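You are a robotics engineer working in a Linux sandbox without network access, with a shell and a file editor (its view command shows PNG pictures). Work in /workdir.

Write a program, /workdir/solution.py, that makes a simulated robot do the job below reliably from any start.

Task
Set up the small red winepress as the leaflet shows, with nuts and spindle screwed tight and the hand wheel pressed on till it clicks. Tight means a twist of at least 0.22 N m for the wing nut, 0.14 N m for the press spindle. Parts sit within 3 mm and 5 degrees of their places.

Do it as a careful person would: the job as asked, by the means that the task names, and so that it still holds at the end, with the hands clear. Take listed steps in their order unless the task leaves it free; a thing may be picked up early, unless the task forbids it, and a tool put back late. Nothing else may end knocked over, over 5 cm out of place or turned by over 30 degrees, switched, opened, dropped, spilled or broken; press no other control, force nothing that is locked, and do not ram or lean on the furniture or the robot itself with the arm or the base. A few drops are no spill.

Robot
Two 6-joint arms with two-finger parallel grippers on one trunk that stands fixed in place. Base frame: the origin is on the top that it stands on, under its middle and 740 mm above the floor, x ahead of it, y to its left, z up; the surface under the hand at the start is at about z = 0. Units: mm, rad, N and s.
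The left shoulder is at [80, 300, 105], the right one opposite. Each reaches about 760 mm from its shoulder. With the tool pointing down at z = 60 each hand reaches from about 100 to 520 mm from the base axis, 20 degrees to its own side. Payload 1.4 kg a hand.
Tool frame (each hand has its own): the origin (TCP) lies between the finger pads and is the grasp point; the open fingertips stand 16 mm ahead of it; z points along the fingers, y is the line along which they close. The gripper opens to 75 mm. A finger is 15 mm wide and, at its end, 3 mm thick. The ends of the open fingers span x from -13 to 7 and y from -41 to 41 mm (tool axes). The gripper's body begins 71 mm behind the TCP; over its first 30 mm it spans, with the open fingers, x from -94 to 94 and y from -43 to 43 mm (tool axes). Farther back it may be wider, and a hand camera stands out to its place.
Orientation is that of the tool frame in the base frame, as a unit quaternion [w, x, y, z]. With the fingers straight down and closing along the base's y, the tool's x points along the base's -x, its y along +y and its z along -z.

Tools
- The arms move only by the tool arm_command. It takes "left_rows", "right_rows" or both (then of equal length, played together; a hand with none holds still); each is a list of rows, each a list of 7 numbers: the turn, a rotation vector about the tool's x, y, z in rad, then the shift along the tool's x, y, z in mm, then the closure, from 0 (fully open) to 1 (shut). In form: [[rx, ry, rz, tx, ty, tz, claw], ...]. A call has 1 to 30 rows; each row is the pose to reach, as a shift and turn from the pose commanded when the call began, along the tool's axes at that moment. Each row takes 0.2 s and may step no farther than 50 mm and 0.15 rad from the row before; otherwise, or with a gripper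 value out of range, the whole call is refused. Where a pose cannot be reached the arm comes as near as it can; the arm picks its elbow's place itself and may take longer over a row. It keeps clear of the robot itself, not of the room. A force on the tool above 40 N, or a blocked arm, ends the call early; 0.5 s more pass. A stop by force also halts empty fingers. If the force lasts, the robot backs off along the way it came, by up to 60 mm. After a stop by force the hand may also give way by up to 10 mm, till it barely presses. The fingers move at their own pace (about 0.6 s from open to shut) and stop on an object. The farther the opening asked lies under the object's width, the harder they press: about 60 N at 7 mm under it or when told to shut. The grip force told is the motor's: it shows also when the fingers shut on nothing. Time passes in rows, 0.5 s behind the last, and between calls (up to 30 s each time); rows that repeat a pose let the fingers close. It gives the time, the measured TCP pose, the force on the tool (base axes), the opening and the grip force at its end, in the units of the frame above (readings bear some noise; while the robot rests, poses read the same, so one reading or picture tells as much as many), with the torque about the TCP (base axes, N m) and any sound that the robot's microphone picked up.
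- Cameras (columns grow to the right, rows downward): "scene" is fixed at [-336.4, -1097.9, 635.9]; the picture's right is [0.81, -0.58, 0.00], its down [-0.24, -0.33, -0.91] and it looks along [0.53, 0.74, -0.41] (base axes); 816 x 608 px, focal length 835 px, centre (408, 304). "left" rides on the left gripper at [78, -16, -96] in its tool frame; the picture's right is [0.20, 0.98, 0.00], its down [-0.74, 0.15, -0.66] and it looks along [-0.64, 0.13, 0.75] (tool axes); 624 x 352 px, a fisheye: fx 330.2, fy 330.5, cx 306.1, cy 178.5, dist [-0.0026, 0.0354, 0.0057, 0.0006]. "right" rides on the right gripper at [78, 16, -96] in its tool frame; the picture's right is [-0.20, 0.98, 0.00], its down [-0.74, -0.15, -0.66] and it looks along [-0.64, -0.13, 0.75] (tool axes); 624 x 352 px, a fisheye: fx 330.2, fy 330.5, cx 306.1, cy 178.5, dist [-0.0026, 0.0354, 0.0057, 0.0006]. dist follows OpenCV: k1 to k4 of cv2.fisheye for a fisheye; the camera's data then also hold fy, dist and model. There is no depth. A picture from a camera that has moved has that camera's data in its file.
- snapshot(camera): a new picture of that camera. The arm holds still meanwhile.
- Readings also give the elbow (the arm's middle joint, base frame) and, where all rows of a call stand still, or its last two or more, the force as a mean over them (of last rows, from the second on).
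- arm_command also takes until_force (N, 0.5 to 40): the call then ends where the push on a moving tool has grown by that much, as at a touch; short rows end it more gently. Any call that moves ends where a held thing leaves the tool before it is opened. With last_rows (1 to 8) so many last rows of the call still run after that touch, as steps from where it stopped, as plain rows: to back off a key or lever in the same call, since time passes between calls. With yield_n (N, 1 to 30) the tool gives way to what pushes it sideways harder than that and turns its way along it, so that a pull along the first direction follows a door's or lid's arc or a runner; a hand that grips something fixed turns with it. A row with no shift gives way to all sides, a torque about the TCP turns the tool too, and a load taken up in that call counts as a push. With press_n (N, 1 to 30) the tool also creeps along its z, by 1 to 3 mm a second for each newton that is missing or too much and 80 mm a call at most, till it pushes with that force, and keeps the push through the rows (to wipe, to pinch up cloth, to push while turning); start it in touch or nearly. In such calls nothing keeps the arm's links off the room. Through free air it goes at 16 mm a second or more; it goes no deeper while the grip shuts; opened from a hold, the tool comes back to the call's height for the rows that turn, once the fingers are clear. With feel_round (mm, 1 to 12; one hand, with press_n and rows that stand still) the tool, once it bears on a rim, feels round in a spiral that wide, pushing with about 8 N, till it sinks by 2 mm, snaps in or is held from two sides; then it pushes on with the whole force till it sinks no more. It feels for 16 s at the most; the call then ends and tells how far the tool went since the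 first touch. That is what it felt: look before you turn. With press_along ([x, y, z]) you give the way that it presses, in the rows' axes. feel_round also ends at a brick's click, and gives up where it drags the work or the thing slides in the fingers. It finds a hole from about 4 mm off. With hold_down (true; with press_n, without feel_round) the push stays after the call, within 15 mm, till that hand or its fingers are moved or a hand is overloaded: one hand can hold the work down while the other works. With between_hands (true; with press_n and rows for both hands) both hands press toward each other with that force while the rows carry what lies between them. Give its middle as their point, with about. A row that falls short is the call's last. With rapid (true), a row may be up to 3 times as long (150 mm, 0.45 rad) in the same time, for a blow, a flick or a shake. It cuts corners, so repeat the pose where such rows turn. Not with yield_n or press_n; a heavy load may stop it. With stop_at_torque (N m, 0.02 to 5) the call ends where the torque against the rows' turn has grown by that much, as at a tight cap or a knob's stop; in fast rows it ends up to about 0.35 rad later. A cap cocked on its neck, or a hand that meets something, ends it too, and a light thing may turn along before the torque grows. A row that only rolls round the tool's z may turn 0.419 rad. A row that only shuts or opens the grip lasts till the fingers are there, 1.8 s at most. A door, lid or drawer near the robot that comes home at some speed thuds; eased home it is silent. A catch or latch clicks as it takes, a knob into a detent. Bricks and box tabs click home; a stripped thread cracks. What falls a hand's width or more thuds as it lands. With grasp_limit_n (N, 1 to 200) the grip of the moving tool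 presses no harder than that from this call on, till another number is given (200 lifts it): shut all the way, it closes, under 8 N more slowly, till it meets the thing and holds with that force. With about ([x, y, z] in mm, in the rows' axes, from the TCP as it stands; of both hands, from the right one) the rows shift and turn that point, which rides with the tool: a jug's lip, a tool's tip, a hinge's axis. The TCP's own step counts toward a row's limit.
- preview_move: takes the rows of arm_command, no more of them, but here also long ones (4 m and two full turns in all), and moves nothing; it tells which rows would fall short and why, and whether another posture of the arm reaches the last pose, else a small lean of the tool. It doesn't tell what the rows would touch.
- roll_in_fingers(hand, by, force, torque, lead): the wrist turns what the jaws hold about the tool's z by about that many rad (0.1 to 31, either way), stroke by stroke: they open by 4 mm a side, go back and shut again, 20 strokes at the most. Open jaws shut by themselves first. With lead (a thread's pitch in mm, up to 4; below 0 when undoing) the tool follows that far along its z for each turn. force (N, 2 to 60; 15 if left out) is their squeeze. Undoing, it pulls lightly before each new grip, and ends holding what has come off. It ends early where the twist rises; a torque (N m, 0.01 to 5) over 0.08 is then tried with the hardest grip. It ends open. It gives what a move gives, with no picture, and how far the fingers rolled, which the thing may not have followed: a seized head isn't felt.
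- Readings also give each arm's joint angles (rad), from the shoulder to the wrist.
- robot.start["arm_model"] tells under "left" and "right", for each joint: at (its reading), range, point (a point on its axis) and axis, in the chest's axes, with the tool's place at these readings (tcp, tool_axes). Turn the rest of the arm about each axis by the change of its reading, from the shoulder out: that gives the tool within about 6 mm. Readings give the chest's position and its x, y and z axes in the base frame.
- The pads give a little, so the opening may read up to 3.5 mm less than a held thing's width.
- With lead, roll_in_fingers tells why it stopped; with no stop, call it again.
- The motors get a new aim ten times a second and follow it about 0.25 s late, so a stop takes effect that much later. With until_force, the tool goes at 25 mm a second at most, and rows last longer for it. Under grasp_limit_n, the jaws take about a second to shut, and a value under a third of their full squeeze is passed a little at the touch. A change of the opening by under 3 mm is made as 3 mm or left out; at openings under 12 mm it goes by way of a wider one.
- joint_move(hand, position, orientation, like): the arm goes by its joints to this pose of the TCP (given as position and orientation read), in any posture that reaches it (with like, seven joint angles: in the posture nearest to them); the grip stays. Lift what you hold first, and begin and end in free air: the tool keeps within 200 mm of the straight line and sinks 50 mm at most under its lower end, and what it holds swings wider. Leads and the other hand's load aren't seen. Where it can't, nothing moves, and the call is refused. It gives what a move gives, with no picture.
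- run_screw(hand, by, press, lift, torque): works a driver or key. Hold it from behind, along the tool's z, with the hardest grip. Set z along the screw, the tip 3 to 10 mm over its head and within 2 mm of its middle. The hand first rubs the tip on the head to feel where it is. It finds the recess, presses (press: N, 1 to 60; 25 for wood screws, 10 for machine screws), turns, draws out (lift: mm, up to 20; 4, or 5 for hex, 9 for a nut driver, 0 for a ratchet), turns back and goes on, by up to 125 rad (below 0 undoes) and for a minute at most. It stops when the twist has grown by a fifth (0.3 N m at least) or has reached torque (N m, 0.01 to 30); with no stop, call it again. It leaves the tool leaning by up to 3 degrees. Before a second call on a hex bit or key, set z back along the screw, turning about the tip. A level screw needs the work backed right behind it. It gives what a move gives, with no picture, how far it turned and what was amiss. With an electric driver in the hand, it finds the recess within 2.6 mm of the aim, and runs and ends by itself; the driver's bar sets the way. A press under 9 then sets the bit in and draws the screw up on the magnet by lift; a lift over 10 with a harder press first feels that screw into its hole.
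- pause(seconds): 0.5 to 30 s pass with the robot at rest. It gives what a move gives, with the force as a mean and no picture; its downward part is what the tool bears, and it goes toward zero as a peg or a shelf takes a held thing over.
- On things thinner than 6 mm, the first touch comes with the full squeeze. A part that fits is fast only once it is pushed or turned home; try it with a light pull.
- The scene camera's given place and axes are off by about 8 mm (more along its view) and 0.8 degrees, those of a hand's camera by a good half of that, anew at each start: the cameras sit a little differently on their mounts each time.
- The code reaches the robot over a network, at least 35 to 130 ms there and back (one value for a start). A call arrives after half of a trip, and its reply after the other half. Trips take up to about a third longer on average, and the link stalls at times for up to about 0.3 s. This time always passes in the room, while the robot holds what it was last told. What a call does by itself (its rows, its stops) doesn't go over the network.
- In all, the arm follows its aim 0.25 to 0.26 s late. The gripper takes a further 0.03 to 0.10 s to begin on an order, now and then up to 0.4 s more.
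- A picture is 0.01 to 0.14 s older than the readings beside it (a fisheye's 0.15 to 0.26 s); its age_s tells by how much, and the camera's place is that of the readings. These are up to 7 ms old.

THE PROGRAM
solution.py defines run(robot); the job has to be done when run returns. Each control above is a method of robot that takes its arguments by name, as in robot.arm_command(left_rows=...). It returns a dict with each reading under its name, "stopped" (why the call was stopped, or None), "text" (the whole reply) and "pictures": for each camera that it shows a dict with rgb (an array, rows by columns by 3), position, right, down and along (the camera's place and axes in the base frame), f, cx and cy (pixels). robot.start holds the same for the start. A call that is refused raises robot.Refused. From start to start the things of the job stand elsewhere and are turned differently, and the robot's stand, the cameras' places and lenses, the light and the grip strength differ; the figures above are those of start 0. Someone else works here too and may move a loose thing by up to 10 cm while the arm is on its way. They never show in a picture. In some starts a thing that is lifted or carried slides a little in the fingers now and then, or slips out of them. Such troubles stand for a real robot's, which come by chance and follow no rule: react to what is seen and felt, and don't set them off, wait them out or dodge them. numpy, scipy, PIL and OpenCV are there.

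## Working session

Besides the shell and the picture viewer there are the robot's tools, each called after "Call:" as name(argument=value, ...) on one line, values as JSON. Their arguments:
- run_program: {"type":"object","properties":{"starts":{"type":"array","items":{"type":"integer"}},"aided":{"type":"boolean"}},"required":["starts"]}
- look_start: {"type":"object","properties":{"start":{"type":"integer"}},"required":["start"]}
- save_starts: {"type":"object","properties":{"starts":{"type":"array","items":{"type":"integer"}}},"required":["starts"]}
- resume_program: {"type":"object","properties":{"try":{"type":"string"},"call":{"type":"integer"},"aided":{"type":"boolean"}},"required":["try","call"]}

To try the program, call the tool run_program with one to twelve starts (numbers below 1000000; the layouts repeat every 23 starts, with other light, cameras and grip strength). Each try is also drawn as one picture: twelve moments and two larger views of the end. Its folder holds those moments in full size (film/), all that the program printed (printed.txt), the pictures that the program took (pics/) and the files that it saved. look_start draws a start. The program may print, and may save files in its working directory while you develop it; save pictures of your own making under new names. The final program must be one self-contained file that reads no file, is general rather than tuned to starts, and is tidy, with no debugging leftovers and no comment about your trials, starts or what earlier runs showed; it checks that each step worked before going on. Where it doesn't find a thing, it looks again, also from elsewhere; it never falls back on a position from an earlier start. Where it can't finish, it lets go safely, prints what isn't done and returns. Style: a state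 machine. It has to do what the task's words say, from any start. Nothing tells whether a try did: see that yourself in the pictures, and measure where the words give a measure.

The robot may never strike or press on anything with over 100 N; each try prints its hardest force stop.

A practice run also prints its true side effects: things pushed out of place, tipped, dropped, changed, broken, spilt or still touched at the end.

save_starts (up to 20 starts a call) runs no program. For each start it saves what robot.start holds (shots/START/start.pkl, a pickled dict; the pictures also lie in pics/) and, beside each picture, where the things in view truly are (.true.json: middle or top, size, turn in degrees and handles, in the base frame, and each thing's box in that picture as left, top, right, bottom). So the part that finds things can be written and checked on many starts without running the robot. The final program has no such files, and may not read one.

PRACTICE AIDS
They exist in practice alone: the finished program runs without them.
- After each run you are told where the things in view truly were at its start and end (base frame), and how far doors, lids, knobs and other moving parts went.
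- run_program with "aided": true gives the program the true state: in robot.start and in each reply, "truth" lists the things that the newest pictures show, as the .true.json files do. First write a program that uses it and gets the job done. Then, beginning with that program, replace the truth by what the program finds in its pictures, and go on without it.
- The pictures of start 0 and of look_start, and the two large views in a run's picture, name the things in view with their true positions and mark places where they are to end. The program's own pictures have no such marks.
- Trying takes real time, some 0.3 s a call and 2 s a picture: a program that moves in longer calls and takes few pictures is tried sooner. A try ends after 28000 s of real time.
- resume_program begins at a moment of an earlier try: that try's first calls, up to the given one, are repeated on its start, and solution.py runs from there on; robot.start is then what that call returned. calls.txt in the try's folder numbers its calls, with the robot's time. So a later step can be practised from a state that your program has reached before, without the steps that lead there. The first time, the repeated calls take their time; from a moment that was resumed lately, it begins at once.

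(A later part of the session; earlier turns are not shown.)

```bash
cd /workdir && ls && wc -l src/*.py && cat build.sh && cat src/78_parts.py
```

```text
__pycache__
build.sh
cases
dev
pics
runs
sheet.py
shots
solution.py
src
start0
v
   163 src/10_geometry.py
   269 src/20_shapes.py
   160 src/30_belief.py
   266 src/40_vision.py
   394 src/50_search.py
   203 src/60_arm.py
   287 src/70_scene.py
   148 src/75_paths.py
   163 src/78_parts.py
   261 src/80_plans.py
   344 src/85_hands.py
   311 src/90_job.py
  2969 total
#!/bin/bash
# ./build.sh            -> final program ; ./build.sh dev/x.py ... -> with dev tails
cd /workdir
out=${OUT:-solution.py}
: > $out
first=1
for f in src/*.py "$@"; do
  [ $first = 1 ] || printf '\n\n' >> $out
  first=0
  cat $f >> $out
done
python3 -m py_compile $out && wc -l $out
# ---------------------------------------------------------------------------
# How each part is held, where it goes and how it gets there
# ---------------------------------------------------------------------------

def spins(count):
    return turn(2, np.arange(count) * 2 * np.pi / count)


def either_way_up(kind, twins):
    return np.r_[twins, twins @ upside_down(kind)]


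def key(z, xy=(0, 0), twist=0, down=0):
    """A pose relative to a seat (mm, degrees), with the force that the hand presses down with there (N)."""
    return np.array([*xy, z, 0, 0, twist * DEG, down], float)


def feel(rim, depth, twist=0, down=1.5):
    """Comes down on a rim without a push, and then presses on into it, turning to and fro."""
    return [key(rim - 1), key(rim - 2, twist=twist, down=down), key(rim - depth, twist=-twist, down=down)]


class Pinch(typing.NamedTuple):
    """The fingers close on a point of a part along `azimuth`, turned by `tilt` about the part's x axis.

    The point lies `depth` ahead of the TCP. For a pinch that only just holds, the fingertips `sink` on to the table.
    The part's `width` there may be off by `leeway`; the fingers come to it `margin` wider. A pinch that is second
    best has a `cost`.
    """
    point: tuple
    azimuth: float
    width: float
    depth: float
    tilt: float = 0
    sink: float = 0
    leeway: float = 3
    margin: float = 15
    cost: float = 0


class Hold:
    """A pinch, with the tool pitched about the line along which the fingers close."""

    def __init__(self, pinch, pitch, fit_to_seat=False):
        self.pinch = (shift(*pinch.point) @ turn(0, pinch.tilt * DEG) @ turn(2, (pinch.azimuth - 90) * DEG)
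                      @ turn(1, np.pi - pitch))
        self.pose, self.pitch, self.fit_to_seat = self.pinch @ shift(z=-pinch.depth), pitch, fit_to_seat
        self.width, self.sink, self.leeway = pinch.width, pinch.sink, pinch.leeway
        self.opening = min(FULL_OPENING, pinch.width + pinch.margin - pinch.sink)
        self.cost = norm(np.array(pinch.point[:2])) / 70 + pinch.cost

    def fits(self, opening):
        return self.width - 3 - self.leeway < opening < self.width + self.leeway


class Part:
    """One step of the leaflet.

    `seats` lie in the frame of `base`. The part looks the same after each of the `twins` and fits its
    seat after each of the `turns`. `entry` leads through free air to just above the seat or its rim.
    `catch` finds the way past that rim, to below the height `caught`, with aims `stride` apart. `home`
    leads on to below the height `deep`, where the part is let go. The tool pitches by up to `pitch`
    degrees at the seat; the `spare` pinches serve only to move the part on the table, where it may be let go
    `askew` to topple by itself. Once in, the part
    can shift by about `play` mm and lean by about `lean` rad; it has to be seen within `near` mm of its seat.
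    """

    def __init__(self, base, seats, twins, pinches, weight, entry, home, catch=(), caught=2.2, deep=2.2, stride=0.0,
                 turns=None, spare=(), askew=(), pitch=70, force=200, lift=16, play=0.4, lean=0.003, near=4.0):
        self.base, self.seats, self.weight, self.force, self.lift = base, seats, weight, force, lift
        self.play, self.near = np.array([play, play, 0.4, lean, lean, 0.03]), near
        self.caught, self.deep, self.stride = caught, deep, stride
        self.twins, self.turns, self.layings = twins, twins if turns is None else turns, np.array([*twins, *askew])
        self.entry, self.catch, self.home = (np.reshape(keys, (-1, 7)) for keys in (entry, catch, home))
        self.course = np.r_[self.entry, self.catch[-1:], self.home[-1:]]
        self.course[:, 2] = self.course[:, 2].clip(0)
        self.holds = [Hold(pinch, angle * DEG, pinch in pinches and abs(angle) <= pitch)
                      for pinch in (*pinches, *spare) for angle in span(175, 5)]


class Thread:
    """How a screwed part is turned: the pinches to take it by, and the twist at which it is surely tight.

    Each pinch holds for so many small `steps` under load.
    """

    def __init__(self, lead, twins, pinches, steps, opening, force, snug, tight):
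        self.lead, self.twins, self.pinches, self.opening, self.force = lead, twins, pinches, opening, force
        self.steps, self.snug, self.tight = steps, snug, tight


class Berth:
    """A seat, with the turn in which a part goes into it."""

    def __init__(self, base, seat, turned):
        self.base, self.seat, self.turned = base, seat, turned

    frame = property(lambda self: self.base.pose @ self.seat)

    def pose(self, keys):
        return self.frame @ motion(keys[..., :6]) @ self.turned

    def place(self, thing):
        """A thing's pose as a key."""
        return np.r_[six_vector(inv(self.frame) @ thing.pose @ inv(self.turned)), 0]

    def offset(self, thing):
        """How far a thing is beside its seat and above it (mm), and how far it leans (rad)."""
        T = inv(self.frame) @ thing.pose
        return norm(T[:2, 3]), T[2, 3], angle_between(T[:3, 2], UP)

    def on_axis(self, thing):
        """The pose of a thing that stands straight over its seat, at the height and turn that it has."""
        T = inv(self.frame) @ thing.pose
        return self.frame @ shift(z=T[2, 3]) @ turn(2, heading(T[:, 0]))


ROUND = spins(24)
STUD_RIM = STUD_TOP - SHOULDER_Z
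PLUNGER_SEAT = PLATE_TOP + PARCEL_HEIGHT + 1
SPINDLE_SEAT = PLUNGER_SEAT + PLUNGER_HEIGHT - SHOULDER_Z
SPINDLE_RIM = YOKE_HEIGHT - SPINDLE_SEAT
PARTS = {
    "beaker": Part("press", [shift(*BEAKER_SPOT, SPOT_TOP)], ROUND, [Pinch((0, 0, 28), 0, 53, 10)], weight=0.9, force=20,
                   entry=[key(12, (-11, -11)), key(2, (-11, -11)), key(2)], home=[key(0)], near=1.9),
    "ring": Part("press", [shift(z=TRAY_FLOOR)], spins(8), [Pinch((47.3, 0, 15), azimuth, 18.6, 10) for azimuth in (0, 180)],
                 weight=3.7, entry=[key(16), key(7)], home=[*feel(4, 3, 2), key(-1, down=1.5)], stride=0.8),
    "parcel": Part("press", [shift(z=PLATE_TOP)], either_way_up("parcel", ROUND), [Pinch((0, 0, 23), 0, 58, 10)],
                   turns=ROUND, weight=0.7, force=4, entry=[key(26), key(4)], home=[key(0)], near=1.9),
    "stave": Part("ring", spins(8) @ shift(x=SLOT_RADIUS), either_way_up("stave", spins(2)),
                  [Pinch((0, 0, 78), 0, 12, 8), Pinch((0, 0, 78), 90, 26, 11), Pinch((0, 0, 78), 90, 26, 14.5, cost=2)],
                  spare=[Pinch((0, 0, 45), 0, 12, 8, cost=1), Pinch((0, 0, 45), 90, 26, 13.5, cost=1)], turns=spins(2),
                  weight=0.17, lift=28, entry=[key(33), key(25.5)], catch=feel(RING_HEIGHT, 6, down=2), caught=17, stride=1.6,
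                  home=[key(3, down=1.5)], deep=15, lean=0.015),
    "hoop": Part("ring", [shift(z=STAVE_LENGTH - HOOP_SKIRT)], spins(8),
                 [Pinch((50.4, 0, 14.5), azimuth, 15, 11) for azimuth in (0, 180)], weight=2.2, entry=[key(24), key(16.5)],
                 catch=feel(HOOP_SKIRT, 4, 2, 1), caught=11.5, stride=0.8, home=[key(6)], deep=9.5, play=1.2, near=2.7),
    "plunger": Part("press", [shift(z=PLUNGER_SEAT)], ROUND, [Pinch((0, 0, 57), 0, 27.8, 10)], weight=1.0,
                    entry=[key(63), key(30), key(5)], home=[key(0.5)], deep=3, near=1.9),
    "yoke": Part("press", [shift(z=SHOULDER_Z) @ turn(2, np.pi / 2)], spins(2),
                 [Pinch((x, 0, 9), 90, 27.8, 11, cost=6 * (abs(x) > 50)) for x in (0, -35, 35, -70, 70)], weight=3.9,
                 spare=[Pinch((x, -9, 7), 90, 14, 12, tilt=90, cost=abs(x) / 20) for x in (0, -35, 35, -70, 70)],
                 askew=[inv(resting("yoke", 0)) @ resting("yoke", -35)],
                 entry=[key(34), key(29.5)], catch=feel(STUD_RIM, 6, 1), caught=22.5, stride=0.8, home=[key(0, down=2)], deep=10),
    "nut": Part("press", shift(y=np.array([-POST_Y, POST_Y]), z=SHOULDER_Z + YOKE_HEIGHT), spins(2),
                [Pinch((0, 0, 15), 0, 37.6, 12, margin=24), Pinch((0, 0, 15), 0, 37.6, 17.5, sink=4, cost=4)],
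                spare=[Pinch((0, 0, 10.9), azimuth, 18, 12, tilt=90, leeway=7, margin=20) for azimuth in (90, -90)],
                weight=0.2, turns=ROUND, pitch=115, entry=[key(21), key(15)], catch=feel(STUD_RIM - YOKE_HEIGHT, 4, 4),
                caught=10.4, stride=0.8, home=[key(7, twist=-15, down=1.5)], deep=10.4),
    "spindle": Part("yoke", [shift(z=SPINDLE_SEAT)], spins(6), [Pinch((0, 0, 56.5), 0, 29, 10)], turns=ROUND, pitch=115,
                    spare=[Pinch((0, 0, 8), 0, 13.5, 13), Pinch((0, 0, 28), 0, 13.5, 12)], weight=1.3,
                    entry=[key(SPINDLE_RIM + 9), key(SPINDLE_RIM + 3.5)], catch=feel(SPINDLE_RIM, 5, 4),
                    caught=SPINDLE_RIM - 1.4, stride=0.8, home=[key(SPINDLE_RIM - 6, twist=-15, down=1.5)],
                    deep=SPINDLE_RIM - 0.3),
    "wheel": Part("spindle", [shift(z=HEX_TOP)], ROUND, [Pinch((0, 0, 8), 0, 58, 12)], weight=0.7, entry=[key(22), key(16.5)],
                  catch=feel(PEG_TOP - HEX_TOP - 1, 5, 4), caught=11, stride=0.8, home=[key(2, down=3)], deep=11),
}
THREADS = {
    "nut": Thread(1.25, spins(2), [Pinch((0, 0, 16), 0, 37.6, 11), Pinch((-13, 0, 17), 90, 3.4, 12)], steps=(3, 20),
                  opening=56, force=200, snug=0.22, tight=0.36),
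    "spindle": Thread(2.5, spins(72), [Pinch((0, 0, 56.5), 90, 28, 10)], steps=(20,),
                      opening=46, force=38, snug=0.18, tight=0.32),
}
```

```bash
cd /workdir && cat src/80_plans.py
```

```text
# ---------------------------------------------------------------------------
# Choosing arms, holds and postures
# ---------------------------------------------------------------------------

FINGER_EDGE = np.array([6.5, 0.0, 16.0])
FINGERTIP = np.array([0.0, 0.0, 14.0])
THUMB_OPENING = 31.0
CLICK_FORCES = np.arange(10.0, 51, 5)


def descent(*heights):
    return shift(z=np.array(heights, float))


def handy_twin(thing, pose, grasp):
    """The twin of a pose in which the fingers that hold a part by `grasp` close level and point down the most."""
    twins = PARTS[thing.kind].layings
    heights = (pose @ twins @ grasp)[:, 2]
    return twins[np.argmin(5 * np.abs(heights[:, 1]) + heights[:, 2])]


class Plan:
    """Which arm takes which thing by which hold, and where to: a seat, or a spot on the table."""

    def __init__(self, cost, hand, thing, twin, hold):
        self.cost, self.hand, self.thing, self.twin, self.hold = cost, hand, thing, twin, hold
        self.spot = None


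class Planner:
    def __init__(self, scene, hands):
        self.scene, self.hands = scene, hands
        self.random = np.random.default_rng(0)

    def strain(self, hand, poses, opening, thing=None, lenient=False):
        """How awkward each row of tool poses is; infinite where one is out of reach or the hand is in the table.

        Given the thing that is handled, the room round the whole arm counts too.
        """
        q = hand.arm.tool.joints_for(poses)
        slack = joint_room(q).min(-1) + 0.03 * lenient
        reached = (slack > 0.03) & (hand.dip(poses, opening).max(-1) < 2 * lenient)
        cost = np.where(reached, 0.1 / slack.clip(0.03), np.inf)
        for tried in hand.tried:
            cost += 2 * np.exp(-(norm(q - tried).min(-1) / 0.3) ** 2)
        if thing and reached.any():
            room = hand.room(q[reached].reshape(-1, 6), opening, [thing], True) + 2 * lenient
            room = room.reshape(reached.sum(), -1).min(1)
            cost[reached] += np.where(room > 0.5, 6 / (room.clip(0) + 1), np.inf)
        return cost

    def holds(self, hand, thing, to_seat):
        """The holds in which the hand touches the part with its pads alone."""
        holds = [hold for hold in PARTS[thing.kind].holds if hold.fit_to_seat or not to_seat]
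        for hold in holds:
            balls = hand_balls(hand.arm.side, hold.opening)
            if (thing.shape.distance(apply(hold.pose, balls[:, :3])) - balls[:, 3]).min() > 2:
                yield hold

    def seatings(self, hand, thing, grasp, width, seat, lenient=False):
        """The strain of putting a part into a seat, for each of the turns in which it fits."""
        part = PARTS[thing.kind]
        poses = Berth(self.scene.one(part.base), seat, part.turns[:, None]).pose(part.course) @ grasp
        return self.strain(hand, poses, width + 8, thing, lenient)

    def berth_for_load(self, hand, seat):
        """The best way into the seat for what the hand holds; None if there is none."""
        thing = hand.arm.held
        part = PARTS[thing.kind]
        costs = self.seatings(hand, thing, inv(thing.local.value), hand.hold.width, seat, lenient=True)
        if np.isfinite(costs.min()):
            return Berth(self.scene.one(part.base), seat, part.turns[costs.argmin()])

    def pickings(self, hand, thing, poses, hold, roughly=False):
        """The strain of taking a part that lies at some poses, for each of its twins; `roughly` skips the room round it."""
        part = PARTS[thing.kind]
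        grasps = poses[..., None, :, :] @ part.twins @ hold.pose
        pitch = np.arccos(-grasps[..., 2, 2].clip(-1, 1))
        usable = (np.abs(grasps[..., 2, 1]) < 0.4) & (pitch < (26 if hold.sink else 71) * DEG)
        cost = np.full(usable.shape, np.inf)
        if usable.any():
            course = descent(0, part.lift) @ grasps[usable][:, None]
            cost[usable] = self.strain(hand, course, hold.opening, None if roughly else thing)
        return cost + 0.75 * pitch ** 2 + hold.cost

    def endings(self, thing, seat):
        """The arms and holds with which a part can be put into the seat, with their strain."""
        endings = [(hand, hold, self.seatings(hand, thing, hold.pose, hold.width, seat).min() + 0.75 * hold.pitch ** 2)
                   for hand in self.hands for hold in self.holds(hand, thing, True)]
        return [ending for ending in endings if np.isfinite(ending[2])]

    def hardest(self, thing, seats):
        """The index of the seat that is hardest to get at; it is filled while there is most room."""
        def ease(seat):
            return sum(np.exp(-strain - 2 * hold.pitch ** 2) for _, hold, strain in self.endings(thing, seat)
                       if hold.width == PARTS[thing.kind].holds[0].width)
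        return int(np.argmin([ease(seat) for seat in seats])) if len(seats) > 2 else 0

    def best_pick(self, thing, pose, endings):
        plans = [Plan(np.inf, None, thing, None, None)]
        for hand, hold, strain in endings:
            costs = self.pickings(hand, thing, pose, hold)
            plans.append(Plan(strain + costs.min(), hand, thing, PARTS[thing.kind].twins[costs.argmin()], hold))
        return min(plans, key=lambda plan: plan.cost)

    def clearance(self, thing, poses, enough):
        """The free space round a thing in each of some poses on the table."""
        skin = apply(poses, thing.shape.skin[::5])
        room = np.minimum(self.scene.distance(skin, enough, [thing]), stand_distance(skin))
        return np.minimum(room, self.scene.bench.inset(skin) + 15).min(-1)

    def free_spots(self, thing):
        """For each way to lay a thing down: free poses on the table and how cramped they are."""
        for rest, _ in STEADY_RESTS[thing.kind]:
            x, y, yaw = self.random.uniform((130, -600, -np.pi), (560, 700, np.pi), (5000, 3)).T
            poses = shift(x, y) @ turn(2, yaw) @ rest
            bare = self.scene.bench.bare(apply(poses, thing.shape.skin[::5])).min(-1)
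            room = self.clearance(thing, poses, 50)
            free = room > 20
            if free.any():
                yield poses[free], (50 - room[free]) / 20 + 2 * (bare[free] < 8)

    def spot_for_load(self, hand):
        """Where the hand can lay down what it holds."""
        thing = hand.arm.held
        for spots, cramped in self.free_spots(thing):
            spots = spots @ handy_twin(thing, spots[0], inv(thing.local.value))
            falls = hand.fall(spots)
            poses = hand.tool_pose(descent(0, 20) @ (shift(z=falls) @ spots)[:, None])
            costs = cramped + self.strain(hand, poses, hand.hold.opening, lenient=True) + 10 * np.abs(poses[:, 0, 2, 1])
            costs += norm((poses[:, 0] - hand.arm.pose)[:, :2, 3]) / 300 + falls / 2
            best = np.argsort(costs)[:80]
            costs = costs[best] + self.strain(hand, poses[best], hand.hold.opening, thing, lenient=True)
            if np.isfinite(costs.min()):
                return spots[best[costs.argmin()]]
        raise Trouble(f"there is no place to lay the {thing.kind} down")

    def first_legs(self, thing):
        """Some easy and some less easy ways to take a thing, wherever it is to go."""
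        plans = [Plan(cost, hand, thing, twin, hold) for hand in self.hands for hold in self.holds(hand, thing, False)
                 for cost, twin in zip(self.pickings(hand, thing, thing.pose, hold), PARTS[thing.kind].twins)
                 if np.isfinite(cost)]
        plans.sort(key=lambda plan: plan.cost)
        return [plans[k] for k in np.unique(np.geomspace(1, len(plans), 20).astype(int) - 1)] if plans else []

    def layings(self, leg, spots):
        """The tool's courses down to some spots on the table, and the cost of a first leg that ends at each."""
        poses = spots @ leg.hold.pose
        falls = (leg.hand.dip(poses, leg.hold.opening) + 0.1).clip(0, 20)
        courses = descent(0, 20) @ (shift(z=falls) @ poses)[:, None]
        pitch = np.arccos(-poses[:, 2, 2].clip(-1, 1))
        return courses, leg.cost + self.strain(leg.hand, courses, leg.hold.opening) + 0.75 * pitch ** 2 + falls

    def detour(self, thing, endings):
        """The best way to lay a thing down elsewhere, from where it can go to its seat, and the cost of both legs."""
        legs, best, least = self.first_legs(thing), None, np.inf
        for spots, cramped in self.free_spots(thing) if legs and endings else ():
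            useful = sorted(endings, key=lambda ending: ending[2] + self.pickings(
                ending[0], thing, spots[:60], ending[1], roughly=True).min(initial=np.inf))[:14]
            twins = [handy_twin(thing, spots[0], leg.hold.pose) for leg in legs]
            courses, there = map(np.array, zip(*(self.layings(leg, spots @ twin) for leg, twin in zip(legs, twins))))
            hopeful = np.argsort(there.min(0) + cramped)[:1200]
            onward = np.min([strain + self.pickings(hand, thing, spots[hopeful], hold, True).min(1)
                             for hand, hold, strain in useful], 0)
            for k in hopeful[np.argsort((there.min(0) + cramped)[hopeful] + onward)[:30]]:
                onward = cramped[k] + self.best_pick(thing, spots[k], useful).cost
                for leg, twin, course, cost in zip(legs, twins, courses[:, k], there[:, k] + onward):
                    if cost < least:
                        cost += self.strain(leg.hand, course[None], leg.hold.opening, thing)[0]
                        if cost < least:
                            best, least, leg.spot = leg, cost, spots[k] @ twin
            if best:
                break
        return best, least

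    def plan(self, things, seat):
        """The next carry that takes one of the things to the seat or nearer to it; None if there is none."""
        endings = self.endings(things[0], seat)
        plan = min((self.best_pick(thing, thing.pose, endings) for thing in things), key=lambda plan: plan.cost)
        if plan.cost > 7:
            for thing in things:
                detour, cost = self.detour(thing, endings)
                if cost + 2 < plan.cost:
                    return detour
        return plan if np.isfinite(plan.cost) else None

    def hooks(self, hand, thing, way):
        """Poses in which the shut fingertips can move a thing along `way`, and how poor each is.

        The tips stand just behind its nearest wall or, which is less sure, bear on its top.
        """
        azimuth, pitch, roll = lattice(span(20, 20), np.arange(5, 66, 10), span(105, 15)).T * DEG
        turned = turn(2, heading(-way) + azimuth) @ turn(1, np.pi - pitch) @ turn(2, roll) @ shift(z=-16)
        balls, skin = hand_balls(hand.arm.side, 0)[:2 * len(FINGER_BALLS)], apply(thing.pose, thing.shape.skin)
        turned = shift(z=(balls[:, 3] - apply(turned, balls[:, :3])[..., 2]).max(1)) @ turned
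        places = [*thing.middle[:2], max(0, skin[:, 2].min()) + 2.5] - span(thing.shape.radius + 30, 4)[:, None] * way
        fingers = (apply(inv(thing.pose) @ shift(*place) @ turned, balls[:, :3]) for place in places)
        gaps = np.array([(thing.shape.distance(points) - balls[:, 3]).min(-1) for points in fingers])
        behind = np.logical_or.accumulate(gaps < -1) & (gaps > 4)
        top = skin[np.argmax(skin[:, 2] - 0.5 * norm((skin - thing.middle)[:, :2]))]
        poses = np.r_[shift(*places[behind.argmax(0)].T) @ turned, shift(*top - 6 * UP) @ turned]
        return poses, np.r_[np.where(behind.any(0), 3 * pitch ** 2, np.inf), 2 + 6 * pitch ** 2]

    def pulls(self, thing):
        """Shifts over the free table, with the hand for each and how handy the thing lies after it."""
        for hand, angle in itertools.product(self.hands, span(180, 20)[1:] * DEG):
            way = apply(turn(2, angle), unit((hand.arm.base - thing.middle) * [1, 1, 0]))
            shifts = np.arange(0, 131, 10)[:, None] * way
            room = self.clearance(thing, shift(*shifts.T) @ thing.pose, 30)
            reach = norm((thing.middle + shifts - hand.arm.base)[:, :2])
            free = np.minimum.accumulate(room) > min(2, room[0] - 1)
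            gain = np.where(free, room / 12 - np.abs(reach - 400) / 40, -np.inf)[3:]
            yield hand, shifts[3 + gain.argmax()], gain.max()

    def drag(self, thing):
        """The hand, its pose and the shift that draw a thing to where it is easier to take; None if there is no way."""
        best, least = None, np.inf
        for hand, pull, gain in sorted(self.pulls(thing), key=lambda option: -option[2]):
            if 0.5 - gain < least:
                poses, poor = self.hooks(hand, thing, unit(pull))
                course = np.array([shift(z=25), np.eye(4), shift(*pull / 2), shift(*pull)]) @ poses[:, None]
                costs = self.strain(hand, course, 0, thing) + poor - gain
                if costs.min() < least:
                    best, least = (hand, poses[costs.argmin()], pull), costs.min()
        return best

    def window(self, thing):
        """The hand, its grips and the range of bearings that give the longest strokes, over a quarter turn, on a screw."""
        thread, axis = THREADS[thing.kind], shift(*thing.pose[:3, 3])
        best, most = None, -np.inf
        for hand, pitch in itertools.product(self.hands, np.arange(20, 66, 5) * DEG):
            bearings = heading(thing.middle - hand.arm.base) + span(175, 5) * DEG
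            grips = np.array([turn(2, (90 - pinch.azimuth) * DEG) @ Hold(pinch, pitch).pose for pinch in thread.pinches])
            poses = axis @ turn(2, bearings)[:, None] @ grips
            gearing = np.abs(np.gradient(hand.arm.tool.joints_for(poses), bearings, axis=0)).max((1, 2))
            awkward = np.maximum(self.strain(hand, poses, thread.opening, thing), 1.15 * gearing)
            for limit in (2.5, 6):
                for run in np.split(np.arange(len(awkward)), np.flatnonzero(np.diff(awkward < limit)) + 1):
                    score = min(len(run), 27) - 4 * pitch - 2 * limit
                    if awkward[run[0]] < limit and len(run) > 19 and score > most:
                        best, most = (hand, grips, bearings[run[0]], bearings[run[-1]]), score
        if not best:
            raise Trouble(f"no hand can turn the {thing.kind}")
        return best

    def thumb(self, wheel):
        """The hand and the pose, relative to the wheel's web, in which two fingertips can press hardest."""
        azimuth, pitch = lattice(span(180, 10)[1:], np.arange(15, 61, 5)).T * DEG
        turned = turn(2, azimuth) @ turn(1, np.pi - pitch) @ shift(*-FINGER_EDGE)
        web, options = apply(wheel.pose, WEB_TOP * UP), []
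        for hand in self.hands:
            poses = shift(*web) @ descent(14, -4) @ turned[:, None]
            q = hand.arm.tool.joints_for(shift(*web) @ turned)
            bend = give(hand.arm.tool.frames(q), FINGER_EDGE)
            force = (CLICK_FORCES * (joint_room(q[:, None] + CLICK_FORCES[:, None] * bend[:, None]) > 0.01)).max(1)
            costs = self.strain(hand, poses, THUMB_OPENING, wheel) - force / 4 + 100 * norm(bend)
            options.append((costs.min(), hand, turned[costs.argmin()]))
        cost, hand, pose = min(options, key=lambda option: option[0])
        if not np.isfinite(cost):
            raise Trouble("no hand can press on the wheel")
        return hand, pose
```

```bash
cd /workdir && cat src/90_job.py
```

```text
# ---------------------------------------------------------------------------
# The job, as a state machine
# ---------------------------------------------------------------------------

PATIENCE = 16
MOST_STROKES = 70
FASTENED = ("nut", "spindle", "wheel")


class State(enum.Enum):
    SURVEY = "survey"
    CHOOSE = "choose"
    SEARCH = "search"
    SWEEP = "sweep"
    VERIFY = "verify"
    NOT_FOUND = "not_found"
    DRAG = "drag"
    FETCH = "fetch"
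    SET_DOWN = "set_down"
    INSERT = "insert"
    CHECK = "check"
    GRIP_THREAD = "grip_thread"
    RUN_DOWN = "run_down"
    TIGHTEN = "tighten"
    CLICK = "click"
    ADVANCE = "advance"
    REVIEW = "review"
    RECOVER = "recover"
    FINISH = "finish"
    DONE = "done"


class Job:
    """Each state is a method that does its work, checks it and returns the next state."""

    def __init__(self, robot):
        self.scene = Scene(robot)
        self.hands = [Hand(self.scene, arm) for arm in self.scene.arms]
        self.planner = Planner(self.scene, self.hands)
        self.todo = {kind: list(part.seats) for kind, part in PARTS.items()}
        self.kind = self.seat = self.thing = self.plan = self.berth = self.screwing = self.lost = None
        self.hand, self.pictures, self.leads, self.swept, self.setbacks = self.hands[0], [], [], False, 0

    def run(self):
        state = State.SURVEY
        while state is not State.DONE:
            state = self.step(state)
        left = [kind for kind, seats in self.todo.items() if seats]
        print("Not done: " + ", ".join(left) + "." if left else "The winepress is set up.")

    def step(self, state):
        self.scene.searching = state in (State.SEARCH, State.SWEEP, State.VERIFY)
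        try:
            return getattr(self, state.value)()
        except Trouble as trouble:
            print(f"{state.name}: {trouble}")
            return self.setback(State.RECOVER)

    def use(self, hand):
        """Makes a hand the working one, with the other out of its way."""
        self.hand = next(other for other in self.hands if other is not hand)
        self.hand.park()
        self.hand = hand

    def forget_tries(self):
        for hand in self.hands:
            hand.tried, hand.arm.clicked = [], False

    def setback(self, state):
        """Goes on to a state, unless the present step has had too many setbacks."""
        self.setbacks += 1
        return state if self.setbacks <= PATIENCE else State.FINISH if self.setbacks <= PATIENCE + 4 else State.DONE

    def miss(self):
        """The thing isn't where it was taken to be; a stave may have been moved with its rack."""
        thing = self.thing
        self.hand.withdraw()
        thing.missed_at.append(thing.middle)
        if thing.parent is self.scene.one("rack") and len(thing.missed_at) == 1:
            thing = thing.parent
            thing.missed_at.append(thing.middle)
        thing.found = False
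        return self.setback(State.SEARCH)

    def survey(self):
        self.scene.take_stock()
        return State.CHOOSE if self.scene.press.known else self.setback(State.SURVEY)

    def choose(self):
        self.kind = next((kind for kind, seats in self.todo.items() if seats), None)
        if self.kind is None:
            return State.REVIEW
        loose = [thing for thing in self.scene.all(self.kind) if not thing.seated]
        found = [thing for thing in loose if thing.known]
        self.thing = (found or loose)[0]
        if not found:
            return self.setback(State.SEARCH)
        seats = self.todo[self.kind]
        parents = self.scene.one(PARTS[self.kind].base), None, self.scene.one("rack")
        misplaced, on_table, racked = ([thing for thing in found if thing.parent is parent] for parent in parents)
        if not misplaced:
            seats.insert(0, seats.pop(self.planner.hardest(self.thing, seats)))
        plans = (self.planner.plan(group, seats[0]) for group in ([misplaced] if misplaced else [on_table, racked]) if group)
        self.seat, self.plan = seats[0], next(filter(None, plans), None)
        return State.FETCH if self.plan else self.setback(State.DRAG)

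    def look_round(self, place, distance, count):
        """Pictures of a place from the nearer hand, and from the other if that gets too few."""
        pictures = []
        for hand in sorted(self.hands, key=lambda hand: norm(place - hand.arm.base)):
            if len(pictures) < 2:
                self.use(hand)
                pictures += hand.look_round(place, distance, count)
        return pictures

    def search(self):
        """Looks round the place where the thing was last."""
        self.lost, self.swept = self.thing.parent if self.thing.found else self.thing, False
        self.leads = []
        for place in self.lost.missed_at[-1:]:
            self.pictures = self.look_round(place * [1, 1, 0], 290, 4)
            self.leads = self.scene.leads(self.lost, self.pictures, square(place, 220))[:2]
        return State.VERIFY

    def sweep(self):
        """Looks over the whole table."""
        self.use(self.hands[0])
        self.pictures = [picture for hand in self.hands for picture in hand.look_everywhere()]
        self.leads, self.swept = self.scene.leads(self.lost, self.pictures, AREA)[:4], True
        return State.VERIFY

    def verify(self):
        """Takes a close look at the likeliest place."""
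        thing = self.lost
        if not self.leads:
            return State.NOT_FOUND if self.swept or thing.parent and len(thing.missed_at) < 3 else State.SWEEP
        place = self.leads.pop(0).middle
        pictures = self.look_round(place, 200, 3)
        pictures += [picture for picture in self.pictures if picture.shows(apply(inv(picture.eye.pose), place[None]), [])]
        found = self.scene.leads(thing, pictures[:5], square(place, 50))
        if not found or found[0].quality < (0.65 if thing.parent else 0.53 - 0.015 * self.setbacks):
            thing.ruled_out.append(place)
            return State.VERIFY
        self.scene.accept(thing, found[0])
        thing.seated = False
        return State.CHOOSE

    def not_found(self):
        """A thing that was on or in another is taken to be still there; any other is looked for again later."""
        thing = self.lost
        thing.found = thing.parent is not None
        self.setbacks += 0 if thing.found else 2
        return State.CHECK if thing.seated else State.CHOOSE

    def drag(self):
        drag = self.planner.drag(self.thing)
        if drag is None:
            print(f"The {self.kind} seems to be out of reach.")
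        else:
            self.use(drag[0])
            self.hand.drag(self.thing, *drag[1:])
        return self.miss()

    def fetch(self):
        plan = self.plan
        self.thing, self.berth = plan.thing, None
        self.use(plan.hand)
        if not (self.hand.approach(plan.thing, plan.twin, plan.hold) and self.hand.take(plan.thing, plan.twin, plan.hold)):
            return self.miss()
        return State.INSERT if plan.spot is None else State.SET_DOWN

    def set_down(self):
        """Lays the load on the table. What doesn't stand there may roll, and is looked for anew."""
        spot = self.planner.spot_for_load(self.hand) if self.plan.spot is None else self.plan.spot
        self.plan.spot = self.berth = None
        self.hand.set_down(spot)
        self.hand.withdraw()
        standing = spot[2, 2] > 0.9 and self.hand.inspect(self.thing, MOVED_ON_TABLE)
        return self.setback(State.CHOOSE) if standing else self.miss()

    def insert(self):
        self.berth = self.planner.berth_for_load(self.hand, self.seat)
        if self.berth is None:
            return State.SET_DOWN
        self.hand.insert(self.berth)
        self.hand.let_go(self.berth.base)
        self.thing.seated = True
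        for stave in self.scene.all("stave") if self.kind == "hoop" else ():
            stave.loosen(PARTS["stave"].play, stave.pose)
        return State.CHECK

    def sits_well(self):
        part = PARTS[self.kind]
        aside, above, lean = self.berth.offset(self.thing)
        highest = part.deep + 1 if self.kind in FASTENED else 3
        return aside < part.near + 0.25 * self.setbacks and above < highest and lean < 5 * DEG

    def seated_pose(self):
        return self.berth.on_axis(self.thing) if self.kind in FASTENED else self.berth.pose(key(0))

    def check(self):
        """Looks whether the part that was let go sits as it should."""
        thing, part = self.thing, PARTS[self.kind]
        self.hand.withdraw()
        if not self.hand.inspect(thing, 2 * LET_GO, self.seated_pose(), self.sits_well):
            return self.miss()
        if not self.sits_well():
            thing.seated = False
            aside, above, lean = self.berth.offset(thing)
            raise Trouble(f"the {self.kind} is {aside:.1f} mm beside its seat, {above:.1f} mm above it "
                          f"and leans by {lean / DEG:.0f} degrees")
        if part.stride:
            thing.put(self.seated_pose(), part.play, self.berth.base, self.seated_pose())
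        self.screwing = None
        return State.GRIP_THREAD if self.kind in THREADS else State.CLICK if self.kind in FASTENED else State.ADVANCE

    def grip_thread(self):
        if self.screwing is None:
            self.forget_tries()
            self.screwing = Screwing(self.thing, *self.planner.window(self.thing))
            self.use(self.screwing.hand)
        if self.screwing.strokes > MOST_STROKES:
            self.screwing.let_go()
            return State.FINISH
        self.screwing.take_hold()
        return State.TIGHTEN if self.screwing.snug else State.RUN_DOWN

    def run_down(self):
        self.screwing.run_down()
        if self.screwing.snug:
            return State.TIGHTEN
        self.hand.arm.relax()
        return State.GRIP_THREAD

    def tighten(self):
        if not self.screwing.tighten():
            self.hand.arm.relax()
            return State.GRIP_THREAD
        self.screwing.let_go()
        self.hand.inspect(self.thing, 3 * ON_THREAD)
        return State.ADVANCE

    def click(self):
        hand, thumb = self.planner.thumb(self.thing)
        self.use(hand)
        hand.press(self.thing, thumb)
        hand.inspect(self.thing, 2 * LET_GO, self.berth.pose(key(0)))
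        if not any(arm.clicked for arm in self.scene.arms) or self.berth.offset(self.thing)[1] > 2.2 + self.setbacks:
            raise Trouble("the wheel hasn't clicked home")
        return State.ADVANCE

    def advance(self):
        self.todo[self.kind].pop(0)
        self.thing.missed_at, self.thing.ruled_out = [], []
        self.setbacks, self.thing = 0, None
        self.forget_tries()
        return State.CHOOSE

    def review(self):
        """The beaker is the one part that nothing holds in place, so it gets a last look."""
        self.kind, self.thing = "beaker", self.scene.one("beaker")
        self.berth = Berth(self.scene.press, PARTS["beaker"].seats[0], np.eye(4))
        self.use(min(self.hands, key=lambda hand: norm(self.thing.middle - hand.arm.base)))
        seen = self.hand.inspect(self.thing, 2 * LET_GO, self.berth.pose(key(0)), self.sits_well)
        if not seen or self.berth.offset(self.thing)[0] > 2.8:
            self.todo["beaker"] = [self.berth.seat]
            return State.CHECK
        return State.FINISH

    def recover(self):
        """Gets the working hand clear after a trouble, and goes back to the step that has to be redone."""
        if not self.scene.press.known:
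            return State.SURVEY
        hand, arm, thing = self.hand, self.hand.arm, self.thing
        if arm.held:
            part = PARTS[self.kind]
            aside, above, _ = self.berth.offset(thing) if self.berth else (np.inf, np.inf, 0)
            if hand.has_load() and aside < 5 and above < part.caught:
                thing.seated = True
            elif not hand.has_load():
                thing.seated = aside < 15 and above < part.entry[0, 2] + 10
            if thing.seated or not hand.has_load():
                hand.let_go(self.berth.base if thing.seated else None)
                if not thing.seated:
                    return self.miss()
        elif arm.claw == 1:
            arm.grip(arm.opening + 15)
        if self.berth:
            self.berth.base.loosen(5 * PLAY)
        hand.withdraw()
        arm.fix_aim()
        if arm.held:
            return State.INSERT if self.setbacks % 2 and hand.hold.fits(arm.opening) else State.SET_DOWN
        return State.CHECK if thing and thing.seated else State.CHOOSE

    def finish(self):
        """Lays down what is still held and takes the hands clear."""
        for self.hand in self.hands if self.scene.bench else ():
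            arm = self.hand.arm
            arm.fix_aim()
            if arm.held and self.hand.has_load():
                self.hand.set_down(self.planner.spot_for_load(self.hand))
            elif arm.claw == 1:
                arm.held = None
                arm.grip(arm.opening + 15)
            self.hand.park()
        return State.DONE


def run(robot):
    Job(robot).run()
```

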